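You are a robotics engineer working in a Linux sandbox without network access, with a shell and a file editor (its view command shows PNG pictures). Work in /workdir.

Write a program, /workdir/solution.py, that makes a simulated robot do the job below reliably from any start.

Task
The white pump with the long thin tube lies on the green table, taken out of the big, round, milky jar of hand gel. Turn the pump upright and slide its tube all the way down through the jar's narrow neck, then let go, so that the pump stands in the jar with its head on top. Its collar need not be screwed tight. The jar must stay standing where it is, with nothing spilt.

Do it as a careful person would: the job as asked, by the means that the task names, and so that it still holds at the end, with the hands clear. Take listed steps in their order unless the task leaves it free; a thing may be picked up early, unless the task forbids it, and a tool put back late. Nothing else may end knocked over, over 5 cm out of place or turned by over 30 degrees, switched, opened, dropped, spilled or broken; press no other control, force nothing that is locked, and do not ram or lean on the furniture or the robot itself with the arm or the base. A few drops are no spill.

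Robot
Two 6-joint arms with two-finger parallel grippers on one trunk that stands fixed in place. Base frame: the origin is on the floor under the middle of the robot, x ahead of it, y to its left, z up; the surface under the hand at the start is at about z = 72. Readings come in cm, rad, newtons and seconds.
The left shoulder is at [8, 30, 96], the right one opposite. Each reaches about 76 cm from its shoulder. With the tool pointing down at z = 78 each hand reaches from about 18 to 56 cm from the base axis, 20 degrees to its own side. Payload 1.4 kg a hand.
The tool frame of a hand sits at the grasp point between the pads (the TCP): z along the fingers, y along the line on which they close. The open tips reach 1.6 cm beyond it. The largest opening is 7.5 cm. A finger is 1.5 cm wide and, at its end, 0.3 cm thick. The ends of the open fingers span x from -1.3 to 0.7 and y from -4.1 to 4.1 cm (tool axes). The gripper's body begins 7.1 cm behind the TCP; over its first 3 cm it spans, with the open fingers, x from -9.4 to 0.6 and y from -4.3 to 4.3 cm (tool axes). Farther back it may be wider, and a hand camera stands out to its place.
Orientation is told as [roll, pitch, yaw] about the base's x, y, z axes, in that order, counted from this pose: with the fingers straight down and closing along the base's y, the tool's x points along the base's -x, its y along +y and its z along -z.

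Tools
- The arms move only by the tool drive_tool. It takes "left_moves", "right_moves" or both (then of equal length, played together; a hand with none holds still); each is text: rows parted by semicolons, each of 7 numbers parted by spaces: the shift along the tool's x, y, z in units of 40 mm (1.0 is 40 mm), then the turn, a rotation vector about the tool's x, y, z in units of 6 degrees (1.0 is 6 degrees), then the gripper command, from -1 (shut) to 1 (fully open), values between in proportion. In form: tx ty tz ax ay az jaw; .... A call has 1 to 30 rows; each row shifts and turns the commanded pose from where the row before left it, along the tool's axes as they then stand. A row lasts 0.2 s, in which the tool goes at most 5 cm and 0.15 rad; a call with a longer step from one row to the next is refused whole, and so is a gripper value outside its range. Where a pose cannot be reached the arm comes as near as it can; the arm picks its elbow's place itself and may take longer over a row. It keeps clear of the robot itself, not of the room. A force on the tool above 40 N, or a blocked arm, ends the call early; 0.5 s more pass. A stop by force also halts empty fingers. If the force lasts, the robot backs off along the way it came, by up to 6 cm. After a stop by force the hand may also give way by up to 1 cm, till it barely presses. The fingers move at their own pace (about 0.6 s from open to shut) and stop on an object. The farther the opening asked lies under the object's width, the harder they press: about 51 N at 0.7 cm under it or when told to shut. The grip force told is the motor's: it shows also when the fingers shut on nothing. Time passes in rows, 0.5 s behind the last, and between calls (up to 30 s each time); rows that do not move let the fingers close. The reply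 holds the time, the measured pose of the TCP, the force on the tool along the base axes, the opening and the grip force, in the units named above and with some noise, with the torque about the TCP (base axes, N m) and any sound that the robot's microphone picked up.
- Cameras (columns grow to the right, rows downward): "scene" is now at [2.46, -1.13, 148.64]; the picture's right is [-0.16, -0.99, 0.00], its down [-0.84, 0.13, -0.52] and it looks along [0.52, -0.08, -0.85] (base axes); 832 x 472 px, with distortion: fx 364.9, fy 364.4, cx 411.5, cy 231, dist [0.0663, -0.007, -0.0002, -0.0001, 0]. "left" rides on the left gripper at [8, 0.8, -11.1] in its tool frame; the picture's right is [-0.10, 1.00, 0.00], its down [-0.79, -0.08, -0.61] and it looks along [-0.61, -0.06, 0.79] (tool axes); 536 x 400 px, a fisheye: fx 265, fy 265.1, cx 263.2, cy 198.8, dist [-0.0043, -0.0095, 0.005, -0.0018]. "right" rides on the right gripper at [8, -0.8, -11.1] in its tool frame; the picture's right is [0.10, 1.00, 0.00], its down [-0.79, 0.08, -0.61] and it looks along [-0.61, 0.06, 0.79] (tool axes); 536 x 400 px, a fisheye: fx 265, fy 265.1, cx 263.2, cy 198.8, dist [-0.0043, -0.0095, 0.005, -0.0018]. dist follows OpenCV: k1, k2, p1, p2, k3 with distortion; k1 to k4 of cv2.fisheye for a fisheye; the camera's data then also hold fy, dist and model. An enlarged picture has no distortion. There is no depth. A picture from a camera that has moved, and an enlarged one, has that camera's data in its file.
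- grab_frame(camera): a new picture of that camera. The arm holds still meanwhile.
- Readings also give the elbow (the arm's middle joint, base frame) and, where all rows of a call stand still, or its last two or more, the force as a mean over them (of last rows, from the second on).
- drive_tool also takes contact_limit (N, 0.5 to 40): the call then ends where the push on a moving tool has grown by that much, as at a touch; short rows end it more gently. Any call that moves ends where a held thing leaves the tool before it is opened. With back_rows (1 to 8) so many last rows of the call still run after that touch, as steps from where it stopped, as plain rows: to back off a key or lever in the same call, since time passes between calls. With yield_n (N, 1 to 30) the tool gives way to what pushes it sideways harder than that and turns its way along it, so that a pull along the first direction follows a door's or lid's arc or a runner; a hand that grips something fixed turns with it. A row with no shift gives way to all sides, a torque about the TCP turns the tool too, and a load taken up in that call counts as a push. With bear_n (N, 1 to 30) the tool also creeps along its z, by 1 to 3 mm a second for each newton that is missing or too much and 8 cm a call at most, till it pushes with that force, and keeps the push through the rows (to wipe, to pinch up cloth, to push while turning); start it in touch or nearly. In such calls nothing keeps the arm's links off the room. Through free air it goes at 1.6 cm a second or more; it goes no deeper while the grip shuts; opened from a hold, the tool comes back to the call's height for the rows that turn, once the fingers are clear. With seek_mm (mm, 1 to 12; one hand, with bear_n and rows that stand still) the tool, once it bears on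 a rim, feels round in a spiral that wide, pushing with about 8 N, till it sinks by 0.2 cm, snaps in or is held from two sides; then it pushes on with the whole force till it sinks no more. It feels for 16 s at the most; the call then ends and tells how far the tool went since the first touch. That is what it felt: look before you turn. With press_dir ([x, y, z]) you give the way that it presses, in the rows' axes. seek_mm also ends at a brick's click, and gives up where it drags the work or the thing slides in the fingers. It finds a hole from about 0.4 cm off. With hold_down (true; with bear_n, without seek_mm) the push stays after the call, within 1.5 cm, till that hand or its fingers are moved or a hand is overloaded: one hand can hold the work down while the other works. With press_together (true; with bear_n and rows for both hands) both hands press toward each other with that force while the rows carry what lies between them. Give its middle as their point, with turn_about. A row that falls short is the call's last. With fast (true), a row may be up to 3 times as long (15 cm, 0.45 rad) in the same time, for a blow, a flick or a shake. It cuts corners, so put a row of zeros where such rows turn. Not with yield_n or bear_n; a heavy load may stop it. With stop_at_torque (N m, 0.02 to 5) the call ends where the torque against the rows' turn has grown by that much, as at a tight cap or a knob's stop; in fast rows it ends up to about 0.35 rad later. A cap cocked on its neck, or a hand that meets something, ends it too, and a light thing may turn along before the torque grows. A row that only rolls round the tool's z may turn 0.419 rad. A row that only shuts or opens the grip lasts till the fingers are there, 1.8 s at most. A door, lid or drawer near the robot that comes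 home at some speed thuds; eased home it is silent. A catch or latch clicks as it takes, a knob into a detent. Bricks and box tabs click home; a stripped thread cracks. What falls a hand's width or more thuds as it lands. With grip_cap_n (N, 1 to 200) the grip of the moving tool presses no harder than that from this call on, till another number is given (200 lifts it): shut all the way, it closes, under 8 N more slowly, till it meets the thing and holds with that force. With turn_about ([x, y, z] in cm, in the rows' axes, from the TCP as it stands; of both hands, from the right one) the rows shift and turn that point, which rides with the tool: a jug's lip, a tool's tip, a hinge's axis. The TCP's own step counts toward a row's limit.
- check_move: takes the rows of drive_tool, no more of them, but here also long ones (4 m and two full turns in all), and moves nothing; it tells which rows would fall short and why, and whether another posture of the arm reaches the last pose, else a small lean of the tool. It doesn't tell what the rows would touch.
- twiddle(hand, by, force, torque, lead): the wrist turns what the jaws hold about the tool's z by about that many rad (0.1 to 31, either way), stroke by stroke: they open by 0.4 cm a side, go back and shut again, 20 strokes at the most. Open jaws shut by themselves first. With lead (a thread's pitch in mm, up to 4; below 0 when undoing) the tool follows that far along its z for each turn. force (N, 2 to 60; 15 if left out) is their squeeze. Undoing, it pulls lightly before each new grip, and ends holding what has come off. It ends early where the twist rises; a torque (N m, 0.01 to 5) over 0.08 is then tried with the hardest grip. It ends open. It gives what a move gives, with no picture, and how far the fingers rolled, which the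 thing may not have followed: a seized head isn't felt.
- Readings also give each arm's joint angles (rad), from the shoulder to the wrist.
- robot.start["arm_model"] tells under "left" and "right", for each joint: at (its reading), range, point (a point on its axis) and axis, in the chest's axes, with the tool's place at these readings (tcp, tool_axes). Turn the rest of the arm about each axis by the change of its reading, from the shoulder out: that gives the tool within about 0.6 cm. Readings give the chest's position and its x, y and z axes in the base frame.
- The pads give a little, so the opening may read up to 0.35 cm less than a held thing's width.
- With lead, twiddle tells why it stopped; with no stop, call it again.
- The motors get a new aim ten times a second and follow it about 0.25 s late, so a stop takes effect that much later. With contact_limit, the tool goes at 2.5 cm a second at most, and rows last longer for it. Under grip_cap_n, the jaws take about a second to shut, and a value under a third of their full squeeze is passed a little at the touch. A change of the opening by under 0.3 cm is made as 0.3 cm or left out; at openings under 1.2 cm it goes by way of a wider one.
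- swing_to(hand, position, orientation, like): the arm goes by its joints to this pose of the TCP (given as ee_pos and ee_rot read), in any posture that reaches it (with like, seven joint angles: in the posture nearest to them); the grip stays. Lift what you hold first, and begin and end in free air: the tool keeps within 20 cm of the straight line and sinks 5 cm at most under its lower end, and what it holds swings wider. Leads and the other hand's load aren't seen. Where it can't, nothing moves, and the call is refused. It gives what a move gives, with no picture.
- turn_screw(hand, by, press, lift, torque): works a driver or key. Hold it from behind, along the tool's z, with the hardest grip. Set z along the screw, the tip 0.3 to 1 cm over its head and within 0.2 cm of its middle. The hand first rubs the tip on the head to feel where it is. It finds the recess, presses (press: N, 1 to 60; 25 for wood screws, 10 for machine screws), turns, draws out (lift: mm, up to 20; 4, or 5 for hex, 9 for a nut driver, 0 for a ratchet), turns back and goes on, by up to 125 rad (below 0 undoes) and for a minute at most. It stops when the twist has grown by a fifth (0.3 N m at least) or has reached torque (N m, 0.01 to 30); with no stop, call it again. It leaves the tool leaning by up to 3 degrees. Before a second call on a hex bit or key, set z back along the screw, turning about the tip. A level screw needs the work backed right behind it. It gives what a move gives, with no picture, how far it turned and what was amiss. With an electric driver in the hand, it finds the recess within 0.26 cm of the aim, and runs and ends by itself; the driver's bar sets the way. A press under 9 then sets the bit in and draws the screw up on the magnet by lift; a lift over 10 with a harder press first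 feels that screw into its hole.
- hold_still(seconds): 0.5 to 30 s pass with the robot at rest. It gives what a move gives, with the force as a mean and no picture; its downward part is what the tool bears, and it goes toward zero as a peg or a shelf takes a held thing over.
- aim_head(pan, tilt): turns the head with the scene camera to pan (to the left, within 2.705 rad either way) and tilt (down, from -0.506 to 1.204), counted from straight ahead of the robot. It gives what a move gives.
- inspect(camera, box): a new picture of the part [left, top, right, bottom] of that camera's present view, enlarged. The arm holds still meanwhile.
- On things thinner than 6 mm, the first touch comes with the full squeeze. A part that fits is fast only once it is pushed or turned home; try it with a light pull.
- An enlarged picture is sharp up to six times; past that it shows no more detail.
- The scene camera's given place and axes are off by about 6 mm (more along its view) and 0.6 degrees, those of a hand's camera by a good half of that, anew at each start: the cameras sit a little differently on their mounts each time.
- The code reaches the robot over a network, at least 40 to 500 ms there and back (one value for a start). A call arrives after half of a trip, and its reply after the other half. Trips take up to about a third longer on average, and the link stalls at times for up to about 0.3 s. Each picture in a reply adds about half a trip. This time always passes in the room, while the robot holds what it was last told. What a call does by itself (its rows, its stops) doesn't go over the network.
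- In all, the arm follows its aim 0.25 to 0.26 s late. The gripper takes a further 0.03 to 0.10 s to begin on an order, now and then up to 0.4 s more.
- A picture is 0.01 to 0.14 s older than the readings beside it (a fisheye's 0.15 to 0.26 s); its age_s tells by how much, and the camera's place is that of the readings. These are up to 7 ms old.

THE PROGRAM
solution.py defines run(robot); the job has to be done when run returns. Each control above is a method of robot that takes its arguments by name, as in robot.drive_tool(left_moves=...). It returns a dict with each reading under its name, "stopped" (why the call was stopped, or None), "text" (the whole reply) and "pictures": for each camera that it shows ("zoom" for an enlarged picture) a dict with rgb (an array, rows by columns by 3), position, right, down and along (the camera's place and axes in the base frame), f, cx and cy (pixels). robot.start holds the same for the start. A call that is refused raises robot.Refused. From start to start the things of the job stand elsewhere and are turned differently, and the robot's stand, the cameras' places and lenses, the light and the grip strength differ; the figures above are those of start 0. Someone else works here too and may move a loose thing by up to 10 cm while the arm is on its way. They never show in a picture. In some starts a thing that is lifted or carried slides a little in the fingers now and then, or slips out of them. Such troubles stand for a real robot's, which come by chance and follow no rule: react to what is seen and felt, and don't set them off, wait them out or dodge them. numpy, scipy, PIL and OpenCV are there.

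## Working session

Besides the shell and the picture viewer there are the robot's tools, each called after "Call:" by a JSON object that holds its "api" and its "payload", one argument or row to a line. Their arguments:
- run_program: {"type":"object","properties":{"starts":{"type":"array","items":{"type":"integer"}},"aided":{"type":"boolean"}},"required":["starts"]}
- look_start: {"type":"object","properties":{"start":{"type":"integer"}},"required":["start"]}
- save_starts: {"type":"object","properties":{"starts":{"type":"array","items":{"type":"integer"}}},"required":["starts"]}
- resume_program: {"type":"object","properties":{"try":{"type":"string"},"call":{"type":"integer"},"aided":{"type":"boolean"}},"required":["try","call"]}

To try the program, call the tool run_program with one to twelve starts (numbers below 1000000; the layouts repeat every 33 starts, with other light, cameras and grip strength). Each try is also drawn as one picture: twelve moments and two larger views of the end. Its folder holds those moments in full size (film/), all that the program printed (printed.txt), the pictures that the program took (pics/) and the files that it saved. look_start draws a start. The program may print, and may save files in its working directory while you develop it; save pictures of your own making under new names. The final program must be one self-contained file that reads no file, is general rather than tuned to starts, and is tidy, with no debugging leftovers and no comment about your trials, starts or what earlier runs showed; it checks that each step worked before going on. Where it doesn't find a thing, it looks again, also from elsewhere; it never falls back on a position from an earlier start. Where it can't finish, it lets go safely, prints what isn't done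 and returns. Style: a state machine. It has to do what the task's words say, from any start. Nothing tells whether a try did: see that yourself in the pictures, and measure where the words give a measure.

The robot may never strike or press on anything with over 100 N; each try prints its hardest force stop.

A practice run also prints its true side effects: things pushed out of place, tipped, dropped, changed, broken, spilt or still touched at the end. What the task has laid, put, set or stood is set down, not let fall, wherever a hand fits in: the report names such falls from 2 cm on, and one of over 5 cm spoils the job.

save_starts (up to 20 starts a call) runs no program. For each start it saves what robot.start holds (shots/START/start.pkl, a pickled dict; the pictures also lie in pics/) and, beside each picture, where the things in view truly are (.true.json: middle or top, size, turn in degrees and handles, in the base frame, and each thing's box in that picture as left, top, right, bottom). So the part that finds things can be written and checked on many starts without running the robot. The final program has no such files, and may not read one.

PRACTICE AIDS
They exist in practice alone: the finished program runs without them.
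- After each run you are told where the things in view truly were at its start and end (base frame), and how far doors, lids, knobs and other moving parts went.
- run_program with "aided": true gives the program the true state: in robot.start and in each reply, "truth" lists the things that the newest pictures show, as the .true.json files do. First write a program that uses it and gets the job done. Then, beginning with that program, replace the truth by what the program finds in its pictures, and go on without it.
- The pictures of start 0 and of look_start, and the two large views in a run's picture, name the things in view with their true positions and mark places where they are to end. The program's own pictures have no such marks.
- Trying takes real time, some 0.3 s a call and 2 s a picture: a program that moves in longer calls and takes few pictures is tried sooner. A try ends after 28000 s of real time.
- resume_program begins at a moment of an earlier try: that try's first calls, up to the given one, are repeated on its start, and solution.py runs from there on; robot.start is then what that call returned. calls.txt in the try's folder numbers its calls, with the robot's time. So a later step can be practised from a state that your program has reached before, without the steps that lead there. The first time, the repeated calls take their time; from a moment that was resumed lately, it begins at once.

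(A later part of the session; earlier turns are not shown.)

```bash
cd /workdir && cat src/c_view.py src/d_survey.py
```

```text
# ---------------------------------------------------------------- pictures and outline fitting

class Camera:
    """A camera's pose and lens."""

    def __init__(self, picture):
        self.height, self.width = picture["rgb"].shape[:2]
        axes = np.array([picture[k] for k in ("right", "down", "along")], float).T
        self.T = pose(Rotation.from_matrix(axes).as_matrix(), picture["position"])
        self.f = np.array([picture["f"], picture.get("fy", picture["f"])], float)
        self.centre = np.array([picture["cx"], picture["cy"]], float)
        self.model, self.dist = picture.get("model"), picture.get("dist")

    @property
    def eye(self):
        return self.T[:3, 3]

    def moved(self, motion):
        other = copy.copy(self)
        other.T = motion @ self.T
        return other

    def project(self, points):
        c = (np.asarray(points, float) - self.eye) @ self.T[:3, :3]
        if self.model == "fisheye":
            r = np.maximum(norm(c[..., :2], axis=-1, keepdims=True), 1e-9)
            t = np.arctan2(r, c[..., 2:])
            xy = c[..., :2] / r * t * (1 + sum(k * np.minimum(t, 1.3) ** (2 * i + 2) for i, k in enumerate(self.dist)))
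        else:
            xy = c[..., :2] / np.maximum(c[..., 2:], 1e-3)
            if self.dist is not None:
                r2 = np.minimum((xy ** 2).sum(-1, keepdims=True), 3.0)
                xy = xy * (1 + self.dist[0] * r2 + self.dist[1] * r2 ** 2)
        return xy * self.f + self.centre

    def inside(self, uv, border=2):
        return ((uv >= border) & (uv < np.array([self.width, self.height]) - 1 - border)).all(-1)

    def pixels_per_cm(self, point):
        d = np.asarray(point) - self.eye
        return self.f[0] / (norm(d) if self.model == "fisheye" else max(d @ self.T[:3, 2], 1.0))


class View(Camera):
    """One picture with its colour edges; hulls are the convex bodies that may hide what is sought."""

    def __init__(self, picture, hulls=()):
        super().__init__(picture)
        self.rgb = np.asarray(picture["rgb"], np.float32)
        self.hulls = list(hulls)
        r, g, b = cv2.split(cv2.GaussianBlur(self.rgb, (0, 0), 0.9))
        self.green = (g - (r + b) / 2) / (r + g + b + 15)
        self.light = (r + g + b) / 3
        channels = np.dstack([self.light, 1.5 * (g - (r + b) / 2), 0.5 * (r - b)])
        gx = cv2.Scharr(channels, -1, 1, 0, scale=1 / 32)
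        gy = cv2.Scharr(channels, -1, 0, 1, scale=1 / 32)
        self.tensor = np.dstack([(gx * gx).sum(2), (gx * gy).sum(2), (gy * gy).sum(2)])
        self.grain = max(0.5, float(np.sqrt(np.percentile(self.tensor[..., 0] + self.tensor[..., 2], 35))))
        self.maps = {}

    def sample(self, image, uv):
        flat = np.clip(uv, -9, 9999).astype(np.float32).reshape(-1, uv.shape[-2], 2)
        out = cv2.remap(image, flat, None, cv2.INTER_LINEAR, borderValue=0)
        return out.reshape(uv.shape[:-1] + image.shape[2:])

    def edge_strength(self, tensor, nx, ny):
        """Colour gradient across a line with normal (nx, ny), less the gradient along it."""
        xx, xy, yy = tensor[..., 0], tensor[..., 1], tensor[..., 2]
        across = np.maximum(xx * nx * nx + 2 * xy * nx * ny + yy * ny * ny, 0)
        return np.maximum(np.sqrt(across) - 1.5 * np.sqrt(np.maximum(xx + yy - across, 0)), 0)

    def belief(self, strength):
        return strength ** 2 / (strength ** 2 + (2.0 * self.grain) ** 2)

    def edge_map(self, direction, width):
        """Belief in an edge of one of 16 directions, spread over width pixels."""
        if (direction, width) not in self.maps:
            a = direction * np.pi / 16
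            belief = self.belief(self.edge_strength(self.tensor, np.cos(a), np.sin(a))).astype(np.float32)
            self.maps[direction, width] = cv2.GaussianBlur(cv2.dilate(belief, np.ones((width, width))), (0, 0), width / 3)
        return self.maps[direction, width]


def behind_hull(points, eye, planes):
    """Which points a convex body hides from the eye."""
    height = points @ planes[:, :3].T + planes[:, 3]
    rate = (eye - points) @ planes[:, :3].T
    cross = -height / np.where(np.abs(rate) < 1e-9, 1e-9, rate)
    enter = np.maximum(np.where(rate < 0, cross, -np.inf).max(1), 0)
    return enter < np.minimum(np.where(rate >= 0, cross, np.inf).min(1), 1)


def behind_drum(points, eye, radius, low, high):
    """Which points an upright cylinder about the origin hides from the eye."""
    d = eye - points
    a, b = (d[:, :2] ** 2).sum(1) + 1e-9, (points[:, :2] * d[:, :2]).sum(1)
    square = b * b - a * ((points[:, :2] ** 2).sum(1) - radius ** 2)
    root = np.sqrt(np.maximum(square, 0))
    ends = (np.array([[low], [high]]) - points[:, 2]) / np.where(np.abs(d[:, 2]) < 1e-9, 1e-9, d[:, 2])
    enter = np.maximum(np.maximum((-b - root) / a, ends.min(0)), 0)
    return (square > 0) & (enter < np.minimum(np.minimum((-b + root) / a, ends.max(0)), 1))


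def outline(view, drums, T, spacing=4.0):
    """Visible outline of a stack of cylinders: points, pixels, pixel normals and the cylinder of each."""
    eye = apply(inv(T), view.eye)
    points, tangents, parts = [], [], []
    for part, (radius, low, high) in enumerate(drums):
        step = max(spacing / view.pixels_per_cm(apply(T, [0, 0, (low + high) / 2])), 0.12)
        grazing = np.arccos(min(radius / norm(eye[:2]), 1.0))
        run = (high - low) * max(np.sin(angle_between(eye - UP * (low + high) / 2, UP)), 0.3)
        n = max(int(run / step), 1)
        for side in (-grazing, grazing):
            points.append(radius * heading(bearing(eye) + side) + np.outer(low + (np.arange(n) + 0.5) / n * (high - low), UP))
            tangents.append(np.tile(UP, (n, 1)))
        n = max(int(2 * np.pi * radius / step), 8)
        around = (np.arange(n) + 0.5) / n * 2 * np.pi - np.pi
        for level, face_shows in ((low, eye[2] < low), (high, eye[2] > high)):
            a = bearing(eye) + around[face_shows | (np.abs(around) < grazing)]
            points.append(np.c_[radius * np.cos(a), radius * np.sin(a), level + 0 * a])
            tangents.append(np.c_[-np.sin(a), np.cos(a), 0 * a])
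        parts += [part] * (sum(map(len, points)) - len(parts))
    points, tangents, parts = np.vstack(points), np.vstack(tangents), np.array(parts)
    seen = np.ones(len(points), bool)
    for part, drum in enumerate(drums):
        seen &= (parts == part) | ~behind_drum(points, eye, *drum)
    points, tangents = apply(T, points), tangents @ T[:3, :3].T
    for planes in view.hulls:
        seen &= ~behind_hull(points, view.eye, planes)
    uv = view.project(points)
    along = unit(view.project(points + 0.01 * tangents) - uv)
    seen &= view.inside(uv)
    return points[seen], uv[seen], along[seen, ::-1] * [1, -1], parts[seen]


def nearest_edges(view, uv, normals, reach):
    """For each outline point the offset to the likeliest edge along its normal, and the belief in it."""
    steps = np.arange(-np.ceil(2.5 * reach + 1), np.ceil(2.5 * reach + 1) + 0.1, 0.5)
    tensor = view.sample(view.tensor, uv[:, None] + steps[:, None] * normals[:, None])
    s = view.edge_strength(tensor, normals[:, :1], normals[:, 1:])
    before, here, after = s[:, :-2], s[:, 1:-1], s[:, 2:]
    place = steps[1:-1] + 0.25 * np.clip((before - after) / np.minimum(before - 2 * here + after, -1e-6), -1, 1)
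    belief = view.belief(here) * (here / (here.max(1, keepdims=True) + 1e-6)) ** 0.25
    belief *= ((here >= before) & (here > after)) * np.exp(-0.5 * (place / reach) ** 2)
    rows, best = np.arange(len(uv)), belief.argmax(1)
    return place[rows, best], belief[rows, best]


def agreement(views, drums, T):
    """The mean belief in edges on the visible outline, from 0 to 1."""
    beliefs = [np.zeros(10)]
    for view in views:
        _, uv, normals, _ = outline(view, drums, T)
        if len(uv):
            beliefs.append(nearest_edges(view, uv, normals, 1.3)[1])
    return float(np.concatenate(beliefs).mean())


def refine(views, drums, start, expected, pivot, spread, reaches=(3, 3, 2, 2, 1.5, 1.5, 1.2, 1.2)):
    """Pulls the outline onto the edges of all views.

    spread holds the standard deviations of the shift and of the turn about pivot from the expected pose.
    """
    T, stiffness = start, np.diag(1 / np.asarray(spread, float) ** 2)
    anchor = apply(inv(expected), pivot)
    for reach in reaches:
        centre = apply(T, anchor)
        H = stiffness.copy()
        g = -stiffness @ np.r_[centre - pivot, turn_vector(T[:3, :3] @ expected[:3, :3].T)]
        for view in views:
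            points, uv, normals, parts = outline(view, drums, T)
            if len(points) < 10:
                continue
            offset, belief = nearest_edges(view, uv, normals, reach)
            pull = np.stack([((view.project(points + 0.01 * e) - uv) * normals).sum(1) / 0.01 for e in np.eye(3)], 1)
            J = np.c_[pull, np.cross(points - centre, pull), offset]
            weight = belief / (1.5 * reach) ** 2
            # Shading changes how wide the thin tube looks, so its width is left free.
            outward = unit(apply(inv(T), points) * [1, 1, 0]) @ T[:3, :3].T
            swell = (pull * outward).sum(1) * (np.array(drums)[parts, 0] < 0.3)
            coupling = J.T @ (swell * weight)
            normal = J.T @ (J * weight[:, None]) - np.outer(coupling, coupling) / (swell ** 2 @ weight + 0.08 ** -2)
            H += normal[:6, :6]
            g += normal[:6, 6]
        step = np.linalg.solve(H, g)
        T = shifted(turned(T, turn(step[3:]), centre), step[:3])
    return T


def match_map(view, drums, T, distance):
    """How well the outline matches when slid over the picture, with the pixel shift per cm of travel."""
    points, uv, normals, _ = outline(view, drums, T, spacing=7.0)
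    middle = points.mean(0) if len(points) else T[:3, 3]
    scale = view.pixels_per_cm(middle)
    span, loose = int(min(distance * scale, 150)) + 1, int(np.clip(0.12 * scale, 1, 3)) * 2 + 1
    total = np.zeros((2 * span + 1, 2 * span + 1), np.float32)
    directions = np.round(np.arctan2(normals[:, 1], normals[:, 0]) * 16 / np.pi).astype(int) % 16
    for (u, v), direction in zip(np.round(uv).astype(int), directions):
        u0, v0 = max(u - span, 0), max(v - span, 0)
        patch = view.edge_map(direction, loose)[v0:v + span + 1, u0:u + span + 1]
        total[v0 - v + span:v0 - v + span + patch.shape[0], u0 - u + span:u0 - u + span + patch.shape[1]] += patch
    rates = (view.project(middle + 0.1 * np.eye(3)) - view.project(middle)).T / 0.1
    return total, len(points), rates


def best_shift(views, drums, T, distance):
    """The shift of the body, up to about distance, that matches all views best: (match, pose)."""
    maps = [match_map(view, drums, T, distance) for view in views]
    total, _, rates = max(maps, key=lambda m: m[1])
    span = len(total) // 2
    peaks = np.flatnonzero(total == cv2.dilate(total, np.ones((5, 5))))
    rows, columns = np.unravel_index(peaks[np.argsort(-total.ravel()[peaks])[:12]], total.shape)
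    shifts = np.c_[columns - span, rows - span] @ np.linalg.pinv(rates).T
    if len(views) > 1:
        ray = unit(np.cross(rates[0], rates[1]))
        shifts = (shifts[:, None] + np.arange(-distance, distance, 0.07)[:, None] * ray).reshape(-1, 3)
    score = sum(ndimage.map_coordinates(m, (shifts @ r.T + len(m) // 2).T[::-1], order=1) for m, _, r in maps)
    score = score / (sum(m[1] for m in maps) + 10) - 0.03 * (norm(shifts, axis=1) / distance) ** 2
    return float(score.max()), shifted(T, shifts[score.argmax()])


def locate(views, drums, expected, pivot, spread, distance, lean, lean_step=3.0):
    """Searches within distance cm and lean degrees of the expected pose; gives the pose and its agreement."""
    steps = np.arange(-int(lean / lean_step), int(lean / lean_step) + 1) * lean_step
    middle = apply(expected, [0, 0, (drums[0][1] + drums[-1][2]) / 2])
    ray = unit(middle - views[0].eye)
    near = len(views) == 1 and norm(middle - views[0].eye) < 20 * distance
    trials = []
    for a, b in ((a, b) for a in steps for b in steps if np.hypot(a, b) <= lean + 0.5):
        T = turned(expected, turn(expected[:3, :2] @ rad([a, b])), middle)
        for depth in (-0.5, 0, 0.5) if near else (0,):
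            score, found = best_shift(views, drums, shifted(T, depth * distance * ray), distance)
            trials.append((score - 0.02 * (a * a + b * b) / (lean * lean + 1), found))
    trials.sort(key=lambda trial: -trial[0])
    fits = [refine(views, drums, T, expected, pivot, spread) for T in [T for _, T in trials[:5]] + [expected]]
    scores = [agreement(views, drums, T) for T in fits]
    return fits[int(np.argmax(scores))], max(scores)


# ---------------------------------------------------------------- finding things on the table

AREA_LOW, AREA_HIGH = np.array([20.0, -60.0]), np.array([104.0, 56.0])
TALLEST, CLEAR_TALLEST = 28, 16


def plane_grid(cell, z):
    x, y = (np.arange(low, high, cell) for low, high in zip(AREA_LOW, AREA_HIGH))
    return np.stack(np.broadcast_arrays(x[:, None], y[None], z), -1)


def table_colour(view):
    """How much each pixel has the green of the table top, from 0 to 1."""
    uv = view.project(plane_grid(2.0, TABLE_Z))
    green, light = (view.sample(image, uv)[view.inside(uv)] for image in (view.green, view.light))
    if len(green) < 50:
        return np.zeros_like(view.green)
    top = green > 0.7 * np.percentile(green, 85)
    level = max(np.median(green[top]), 0.02)
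    lit = view.light > 0.45 * np.median(light[top])
    return (np.clip((view.green / level - 0.35) / 0.4, 0, 1) * lit).astype(np.float32)


def table_top(view, colour):
    """Which cells of the 1 cm grid lie on the table."""
    green = view.sample(colour, view.project(plane_grid(1.0, TABLE_Z))) > 0.5
    labels, count = ndimage.label(ndimage.binary_opening(green, iterations=2))
    top = np.zeros(green.shape, np.uint8)
    if count:
        sizes = np.bincount(labels.ravel())[1:]
        cells = np.argwhere(np.isin(labels, 1 + np.flatnonzero(sizes > 0.15 * sizes.max())))
        cv2.fillConvexPoly(top, cv2.convexHull(cells[:, ::-1].astype(np.int32)), 1)
    return top > 0


def peaks_of(score, width, count):
    cells = np.argwhere((score == ndimage.maximum_filter(score, width)) & (score > 0))
    return cells[np.argsort(-score[tuple(cells.T)])[:count]]


def find_jar(view):
    """The pose of the round column on the table that looks most like the jar, and its agreement."""
    colour = table_colour(view)
    feet = plane_grid(1.0, TABLE_Z)
    ahead = unit((feet - view.eye) * [1, 1, 0])
    beside = np.cross(UP, ahead)
    radius, low, high = GEL[0]
    maps = np.array([view.edge_map(direction, 3) for direction in range(16)])
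    marks = [(side * beside, h, UP) for side in (-1, 1) for h in np.linspace(low + 1, high - 1, 7)]
    for a in np.arange(24) * np.pi / 12:
        outward, along = np.cos(a) * ahead + np.sin(a) * beside, np.cos(a) * beside - np.sin(a) * ahead
        marks += [(outward, h, along) for h in ((low, high) if np.cos(a) < -0.1 else (high,))]
    score = np.zeros(feet.shape[:2])
    for outward, h, along in marks:
        point = feet + radius * outward + h * UP
        uv = view.project(point)
        run = view.project(point + 0.1 * along) - uv
        direction = np.round(np.arctan2(-run[..., 0], run[..., 1]) * 16 / np.pi).astype(int) % 16
        u, v = np.clip(np.round(uv), 0, [view.width - 1, view.height - 1]).astype(int).transpose(2, 0, 1)
        score += maps[direction, v, u] * view.inside(uv)
    pale = 1 - view.sample(cv2.blur(colour, (15, 15)), view.project(feet + high * UP))
    score *= pale * table_top(view, colour)
    found = [locate([view], GEL, pose(np.eye(3), foot), foot, (3, 3, 0.5, 0.008, 0.008, 0.001), 2.0, 0)
             for foot in feet[tuple(peaks_of(score, 5, 8).T)]]
    return max(found, key=lambda f: f[1], default=(None, 0.0))


def lying_pose(collar, azimuth, head_down):
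    """The pump on the table: on its collar, and on its head or else on the tip of its tube."""
    rise = rad(-10.0 if head_down else 6.5)
    return axis_pose([collar[0], collar[1], TABLE_Z + 2.35], np.cos(rise) * heading(azimuth) + np.sin(rise) * UP)


def pump_candidates(view):
    """Likely places of the lying pump, best first, as (collar, azimuth): pale thin lines that end in a blob."""
    cell, level = 0.25, TABLE_Z + 2.6
    colour = table_colour(view)
    grid = plane_grid(cell, level)
    uv = view.project(grid)
    near = cv2.resize(ndimage.binary_dilation(table_top(view, colour), iterations=4).astype(np.uint8), grid.shape[1::-1])
    pale = view.sample(np.log(view.rgb[..., 0] + view.rgb[..., 2] + 20), uv)
    blob = cv2.blur(view.sample(1 - colour, uv) * np.clip(1 + 2 * (pale - np.median(pale[near > 0])), 0, 1), (13, 13)) * near
    size = int(np.hypot(*pale.shape))
    found = []
    for degrees in np.arange(0, 180, 1.5):
        M = cv2.getRotationMatrix2D((pale.shape[1] / 2, pale.shape[0] / 2), degrees, 1)
        M[:, 2] += (size - np.array(pale.shape[::-1])) / 2
        lines = cv2.blur(cv2.warpAffine(pale, M, (size, size)), (7, 1))
        ridge = lines - np.maximum(np.roll(lines, 3, 0), np.roll(lines, -3, 0))
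        ridge = cv2.blur(np.clip(ridge, -0.03, 0.15), (62, 1))
        blobs = cv2.warpAffine(blob, M, (size, size))
        back = cv2.invertAffineTransform(M)
        for sign in (-1, 1):
            score = np.roll(ridge, sign * 40, 1) * blobs
            for _ in range(3):
                _, best, _, (u, v) = cv2.minMaxLoc(score)
                score[max(v - 16, 0):v + 16, max(u - 24, 0):u + 24] = 0
                found.append((best, AREA_LOW + cell * (back @ [u - 10 * sign, v, 1])[::-1], bearing(sign * back[::-1, 0])))
    kept = []
    for score, collar, azimuth in sorted(found, key=lambda f: -f[0]):
        if score > 0.015 and all(norm(collar - c) > 5 or abs(wrap(azimuth - a)) > 0.5 for c, a in kept):
            kept.append((collar, azimuth))
    return kept[:4]


def covered(view, balls):
    mask = np.zeros((view.height, view.width), np.uint8)
    for ball in balls:
        if (ball[:3] - view.eye) @ view.T[:3, 2] > 5:
            cv2.circle(mask, view.project(ball[:3]).astype(int).tolist(), int(ball[3] * view.pixels_per_cm(ball[:3])), 1, -1)
    return mask


def around(cells, distance):
    """The columns of the grid within distance of these cells."""
    return (cells.any() & (ndimage.distance_transform_edt(~cells) <= distance))[..., None]


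class Room:
    """What the arms have to keep clear of: the table, the jar and the clutter.

    Clutter may stand on each 1 cm cell as high as the table is hidden above it. Tall things may overhang,
    and clear ones show only in part.
    """

    def __init__(self, view, known_balls):
        colour = table_colour(view)
        top = table_top(view, colour)
        free = cv2.erode(np.maximum(colour, covered(view, known_balls)), np.ones((3, 3)))
        levels = np.arange(60)
        hidden = np.zeros(top.shape + levels.shape, bool)
        for h in range(TALLEST):
            uv = view.project(plane_grid(1.0, TABLE_Z + h + 1))
            hidden[..., h] = (view.sample(free, uv) < 0.5) & view.inside(uv)
        heights = np.logical_and.accumulate(hidden, 2).sum(2) * ndimage.binary_erosion(top, border_value=1)
        heights = ndimage.grey_opening(heights, size=(2, 2))
        solid = (levels < heights[..., None]) | (hidden & around(heights > 20, 5.5) & (levels > 18))
        glass = around(heights > 3, 3.0) & (levels < CLEAR_TALLEST)
        self.fields = [ndimage.distance_transform_edt(~cells) if cells.any() else np.full(cells.shape, 50.0)
                       for cells in (solid, solid | glass)]
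        self.edge_distance = ndimage.distance_transform_edt(np.pad(top, 1))[1:-1, 1:-1]

    def from_clutter(self, balls, with_glass=False):
        field = self.fields[with_glass]
        cells = balls[:, :3] - np.r_[AREA_LOW, TABLE_Z]
        beyond = norm(cells - np.clip(cells, 0, np.array(field.shape) - 1), axis=1)
        return (np.hypot(ndimage.map_coordinates(field, cells.T, order=1, mode="nearest"), beyond) - balls[:, 3]).min()

    def from_edge(self, points):
        """How far in from the table's edge these points lie."""
        return ndimage.map_coordinates(self.edge_distance, (points[:, :2] - AREA_LOW).T, order=1).min()

    @staticmethod
    def from_table(balls):
        return (balls[:, 2] - TABLE_Z - balls[:, 3]).min()

    @staticmethod
    def from_jar(balls, jar):
        r, h = norm(balls[:, :2] - jar[:2, 3], axis=1), balls[:, 2] - TABLE_Z
        body = np.hypot(np.maximum(r - JAR_RADIUS, 0), np.maximum(h - 16.5, 0))
        neck = np.hypot(np.maximum(r - 3.0, 0), np.maximum(h - NECK_TOP, 0))
        return (np.minimum(body, neck) - balls[:, 3]).min()

    def clearance(self, balls, jar):
        return min(self.from_clutter(balls), self.from_table(balls), self.from_jar(balls, jar))
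```

```bash
cd /workdir && cat src/e_plan.py src/f_rig.py
```

```text
# ---------------------------------------------------------------- choosing poses

LEFT, RIGHT = 1, -1
PICK_GAP, COLLAR_GAP = 4.5, 4.7
LOOK_FROM, BACK_OFF = 10.0, 7.0
HOVER = NECK_TOP - TUBE_TIP + 3.0
HOOK_TILT = rad(13)


def best_of(scored):
    """The option with the highest score among (score, option) pairs; None if there is none."""
    return max(scored, key=lambda pair: pair[0], default=(0, None))[1]


def ease(joint_slack, clearance):
    """Scores a pose by its room at the joints and around the arm."""
    return min(joint_slack, 0.35) / 0.35 + 2 * min(clearance, 6.0) / 6.0 + min(clearance - 2.5, 0)


def parked(side):
    return pose(facing(0, rad(35)), [40, 40 * side, 119])


def raised(side, T, height):
    """A pose at that height above T, tipped up and drawn back no more than the arm needs."""
    out = unit((T[:3, 3] - arm_base(side)) * [1, 1, 0])
    for back, tip in sorted(itertools.product(range(0, 25, 4), range(0, 61, 10)), key=lambda o: 4 * o[0] + o[1]):
        above = pose(turn(np.cross(out, UP) * rad(tip)) @ T[:3, :3], [*(T[:2, 3] - back * out[:2]), max(height, T[2, 3])])
        if slack(side, above) > 0.12:
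            return above
    return T


def tube_grasp(pump, place, lean, spin, depth, flipped):
    """The tool pose on the lying pump's tube; the hand's camera is on the tip's side unless flipped."""
    axis = pump[:3, 2]
    x = axis if flipped else -axis
    y = unit(np.cross(x, UP))
    R = turn(-x * spin) @ np.array([x, y, np.cross(x, y)]).T @ turn([0, -lean, 0])
    return backed(pose(R, apply(pump, [0, 0, place])), -depth)


def look_pose(grasp, flipped):
    """From where the hand's camera has the whole pump in sight."""
    return shifted(backed(grasp, LOOK_FROM), 7.0 * flipped * grasp[:3, 0])


def plan_pick(side, pump, room, jar, flipped=False, step=5):
    """The best (place, lean, spin, depth, flipped) for taking the lying pump by its tube."""
    corners = [(x, y * (PICK_GAP / 2 + 0.35), 1.6) for x in (-1.3, 0.7) for y in (-1, 1)]
    scored = []
    for place, lean, spin in itertools.product((-8.5, -11, -13.5), rad(range(-10, 46, step)), rad(range(-40, 41, step))):
        grasp = tube_grasp(pump, place, lean, spin, 0, flipped)
        depth = min(0.4, (apply(grasp, corners)[:, 2].min() - TABLE_Z - 0.4) / -grasp[2, 2])
        if depth < -0.8 or slack(side, grasp) < 0.1:
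            continue
        grasp = backed(grasp, -depth)
        poses = grasp, look_pose(grasp, flipped), shifted(grasp, 4 * UP)
        joint_slack = slack(side, *poses)
        if joint_slack < 0.1:
            continue
        low, high = arm_balls(side, grasp, PICK_GAP), arm_balls(side, poses[1])
        clearance = min(room.from_jar(np.vstack([low, high]), jar), room.from_clutter(low) + 2.5,
                        room.from_clutter(high) + 1, room.from_table(low[8:]) + 1.5)
        cost = 0.7 * abs(lean) + 0.7 * abs(spin) + 0.04 * abs(place + 10) + 0.8 * (0.4 - depth)
        if clearance > 1:
            scored.append((ease(joint_slack, clearance) - cost, (place, lean, spin, depth, flipped)))
    return best_of(scored)


def plan_lay(side, held, room, jar):
    """A tool pose that lays the held pump on a free spot, if possible where the left hand can pick it up well."""
    scored = []
    for collar, azimuth in itertools.product(plane_grid(6.0, TABLE_Z).reshape(-1, 3), rad(range(0, 360, 20))):
        pump = lying_pose(collar, azimuth, True)
        balls = placed(pump, PUMP_BALLS)
        free = min(room.from_edge(balls) - 4, room.from_clutter(balls, True), room.from_jar(balls, jar) - 3)
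        if free < 1:
            continue
        rolls = [pump @ pose(turn(UP * roll), 0) @ inv(held) for roll in rad(range(0, 360, 15))]
        for T in (T for T in rolls if T[2, 2] < -0.4 and abs(T[2, 1]) < 0.4):
            joint_slack = slack(side, T, shifted(T, 6 * UP))
            if joint_slack > 0.1:
                balls = arm_balls(side, T)
                clearance = min(free, room.from_clutter(balls, True), room.from_jar(balls, jar))
                handy = slack(LEFT, tube_grasp(pump, -11, rad(10), 0, 0, False))
                scored.append((ease(joint_slack, clearance) + 3 * np.clip(handy, 0, 0.35) - abs(T[2, 1]), T))
    return best_of(scored)


def collar_hold(dip):
    """The pump's pose in a hand that holds its collar with the fingers dip below level."""
    return inv(pose(facing(0, dip), COLLAR_GRIP * UP))


def holding(held, top, axis, azimuth):
    """The tool pose that puts the held pump's collar at top and its axis along axis, the fingers toward azimuth."""
    R = turn_onto(held[:3, 2], UP)
    R = turn_onto(UP, axis) @ turn(UP * (azimuth + np.pi / 2 - bearing(R[:, 1]))) @ R
    return pose(R, top - R @ held[:3, 3])


def leaning(tilt, way):
    return np.cos(tilt) * UP + np.sin(tilt) * heading(way)


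def over_jar(held, jar, azimuth, height):
    return holding(held, jar[:3, 3] + height * UP, UP, azimuth)


def at_neck(held, jar, azimuth, way, offset, height, tilt):
    """The tool pose with the collar's rim that high over the neck, shifted and tilted toward way."""
    rim = jar[:3, 3] + offset * heading(way) + (NECK_TOP + height) * UP
    return holding(held, rim - COLLAR_RIM * leaning(tilt, way), leaning(tilt, way), azimuth)


def plan_insertion(holds, room, jar, eye):
    """The best (hold, azimuth) for the right hand to lower the pump with, coming from aside of the eye."""
    scored = []
    for held, aside in itertools.product(holds, rad(range(30, 126, 5))):
        azimuth = bearing(jar[:3, 3] - eye) + aside
        poses = [over_jar(held, jar, azimuth, h) for h in (SEATED - 0.5, SEATED + 9, HOVER + 1)]
        poses.append(backed(poses[0], BACK_OFF - 2))
        joint_slack = slack(RIGHT, *poses)
        if joint_slack < 0.03:
            continue
        balls = np.vstack([arm_balls(RIGHT, T) for T in poses[::3]])
        clearance = min(room.from_clutter(balls, True) + 1, room.from_jar(balls[8:16], jar) + 3)
        dip = -np.arcsin(poses[0][2, 2])
        scored.append((ease(joint_slack, clearance) + 0.9 * min(aside, 1.1) - 0.8 * abs(dip - rad(25)), (held, azimuth)))
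    return best_of(scored)


def plan_hook(held, room, jar, azimuth):
    """Toward where the collar is best tilted to hook it over the neck."""
    scored = []
    for aside in rad(range(-135, 181, 45)):
        poses = [at_neck(held, jar, azimuth, azimuth + aside, 0.6, height, HOOK_TILT) for height in (2, -0.5)]
        clearance = room.from_clutter(arm_balls(RIGHT, poses[1]), True) + 1
        scored.append((ease(2 * slack(RIGHT, *poses), clearance) - 0.2 * abs(aside), azimuth + aside))
    return best_of(scored)


def plan_handover(held, hold, room, jar):
    """Poses of the left hand, which has the pump as held, and of the right hand, which is to take it as hold."""
    offers = []
    for top in itertools.product((46, 51, 56), (-6, 0, 6, 12), (112, 116)):
        inland = min(room.from_edge(np.array([top])), 15) / 15
        for azimuth, tilt in itertools.product(rad(range(-85, -10, 15)), rad((-12, 0, 12, 24, 40, 56))):
            give = holding(held, np.array(top, float), leaning(tilt, azimuth), azimuth)
            joint_slack = slack(LEFT, give, backed(give, BACK_OFF))
            if joint_slack > 0.12:
                balls = np.vstack([arm_balls(LEFT, give, 0.5), placed(give @ held, PUMP_BALLS)])
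                score = ease(joint_slack, room.clearance(balls, jar)) + inland - 0.8 * abs(tilt) - 0.03 * top[2]
                offers.append((score, give, azimuth))
    scored = []
    for score, give, toward in sorted(offers, key=lambda offer: -offer[0])[:120]:
        pump, giver = give @ held, arm_balls(LEFT, give)
        for azimuth in rad(range(20, 101, 10)):
            take = holding(hold, pump[:3, 3], pump[:3, 2], azimuth)
            joint_slack = slack(RIGHT, take, backed(take, LOOK_FROM))
            if joint_slack > 0.12:
                balls = arm_balls(RIGHT, take)
                clearance = min(room.clearance(np.vstack([balls, arm_balls(RIGHT, backed(take, LOOK_FROM))]), jar),
                                ball_distance(balls, giver) + 2)
                scored.append((score + ease(joint_slack, clearance) - 0.4 * abs(azimuth - toward - rad(120)), (give, take)))
    return best_of(scored)


def jar_marks(jar, height=NECK_TOP):
    """Points that frame the jar and what stands over it up to that height."""
    ring = [JAR_RADIUS * heading(a) + h * UP for a in np.arange(8) * np.pi / 4 for h in (0, 15)]
    return apply(jar, ring + [height * UP])


def plan_watch(mount, room, jar, eye, others):
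    """The left hand's pose for watching the neck from the side; mount is its camera in the tool's frame."""
    neck, marks = jar[:3, 3] + NECK_TOP * UP, jar_marks(jar, SEATED + 6)
    own_hand = hand_hulls(np.eye(4), OPEN_GAP)
    sight = np.c_[np.linspace(eye, neck, 25), np.full(25, 8.0)]
    scored = []
    for azimuth, distance, height, below in itertools.product(rad(range(-110, -29, 10)), range(26, 60, 6),
                                                              range(104, 129, 6), rad((14, 20, 26))):
        spot = np.r_[(neck - distance * heading(azimuth))[:2], height]
        slope = np.arctan2(height - neck[2], distance)
        R = facing(azimuth, slope + below)
        T = pose(R, spot - R @ mount.eye)
        joint_slack = slack(LEFT, T)
        if joint_slack < 0.1:
            continue
        local, balls = apply(inv(T), marks), arm_balls(LEFT, T)
        shown = mount.inside(mount.project(local), 15) & ~np.any([behind_hull(local, mount.eye, h) for h in own_hand], 0)
        clearance = min(room.clearance(balls, jar), ball_distance(balls, others) - 6, ball_distance(balls, sight) + 3)
        across = abs(np.sin(azimuth - bearing(neck - eye)))
        scored.append((ease(joint_slack + 0.15, clearance) + 4 * shown.mean() + 3 * across
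                       + 2.5 * min(slope, 0.65) - 0.025 * distance, T))
    return best_of(scored)


# ---------------------------------------------------------------- the robot

class Dropped(Exception):
    """The pump has left the hand that held it."""


class Blocked(Exception):
    """A move was cut short."""


class Arm:
    def __init__(self, rig, name, side):
        self.rig, self.name, self.side = rig, name, side
        self.jaw = 1.0
        self.held = None
        self.held_gap = 0.0
        self.mount = Camera(rig.reading["pictures"][name]).moved(inv(self.pose))

    @property
    def pose(self):
        reading = self.rig.reading
        return pose(Rotation.from_euler("xyz", reading[self.name + "_ee_rot"]).as_matrix() @ HOME, reading[self.name + "_ee_pos"])

    @property
    def gap(self):
        return max(self.rig.reading[self.name + "_finger_gap"], 0.0)

    def balls(self, T=None):
        T = self.pose if T is None else T
        balls = arm_balls(self.side, T, self.gap)
        return balls if self.held is None else np.vstack([balls, placed(T @ self.held, PUMP_BALLS)])

    def hulls(self):
        return hand_hulls(self.pose, self.gap)

    def follow(self, poses, **options):
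        """Drives through the poses, counted from where the tool is read to be."""
        rows = []
        for A, B in zip([self.pose] + poses, poses):
            step = inv(A) @ B
            rows.append(" ".join("%.4f" % v for v in (*step[:3, 3] / 4, *turn_vector(step[:3, :3]) / rad(6), self.jaw)))
        for first in range(0, len(rows), 30):
            self.rig.reading = self.rig.robot.drive_tool(**{self.name + "_moves": ";".join(rows[first:first + 30])}, **options)
            if self.held is not None and self.gap < 0.5 * self.held_gap:
                self.held = None
                raise Dropped
            if self.rig.reading["stopped"]:
                raise Blocked(self.rig.reading["stopped"])

    def move(self, goal, step=1.5, within=0.3, tries=2):
        """Goes straight to the goal and makes up for what friction leaves undone."""
        for _ in range(tries):
            self.follow(straight(self.pose, goal, step, 0.06))
            if norm(self.pose[:3, 3] - goal[:3, 3]) < within:
                break

    def open(self, gap=OPEN_GAP):
        self.held, self.jaw = None, 2 * gap / OPEN_GAP - 1
        self.follow([self.pose] * 3)

    def shut(self):
        self.jaw = -1.0
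        self.follow([self.pose] * 4)

    def hold(self, held):
        self.held, self.held_gap = held, self.gap


class Rig:
    """The robot's arms and cameras."""

    def __init__(self, robot):
        self.robot, self.reading = robot, robot.start
        self.left, self.right = Arm(self, "left", LEFT), Arm(self, "right", RIGHT)
        self.arms = {"left": self.left, "right": self.right}
        self.head = Camera(robot.start["pictures"]["scene"])

    def aim_head(self, pan, tilt):
        self.reading = self.robot.aim_head(pan=pan, tilt=tilt)
        self.head = self.picture("scene")
        return self.head

    def picture(self, camera):
        hulls = self.arms[camera].hulls() if camera in self.arms else ()
        return View(self.robot.grab_frame(camera=camera)["pictures"][camera], hulls)

    def close_up(self, name, points, margin):
        """An enlarged picture of the points, with margin cm around them."""
        camera = self.arms[name].mount.moved(self.arms[name].pose) if name in self.arms else self.head
        uv, size = camera.project(points), np.array([camera.width, camera.height])
        half = np.ptp(uv, axis=0) / 2 + margin * camera.pixels_per_cm(np.mean(points, 0))
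        shape = np.array([1.0, 1.0]) if name in self.arms else size / size[1]
        half = shape * np.clip((half / shape).max(), size[1] / 12, size[1] / 2 - 1)
        middle = np.clip((uv.min(0) + uv.max(0)) / 2, half, size - half)
        box = [int(v) for v in (*(middle - half), *(middle + half))]
        return View(self.robot.inspect(camera=name, box=box)["pictures"]["zoom"])
```

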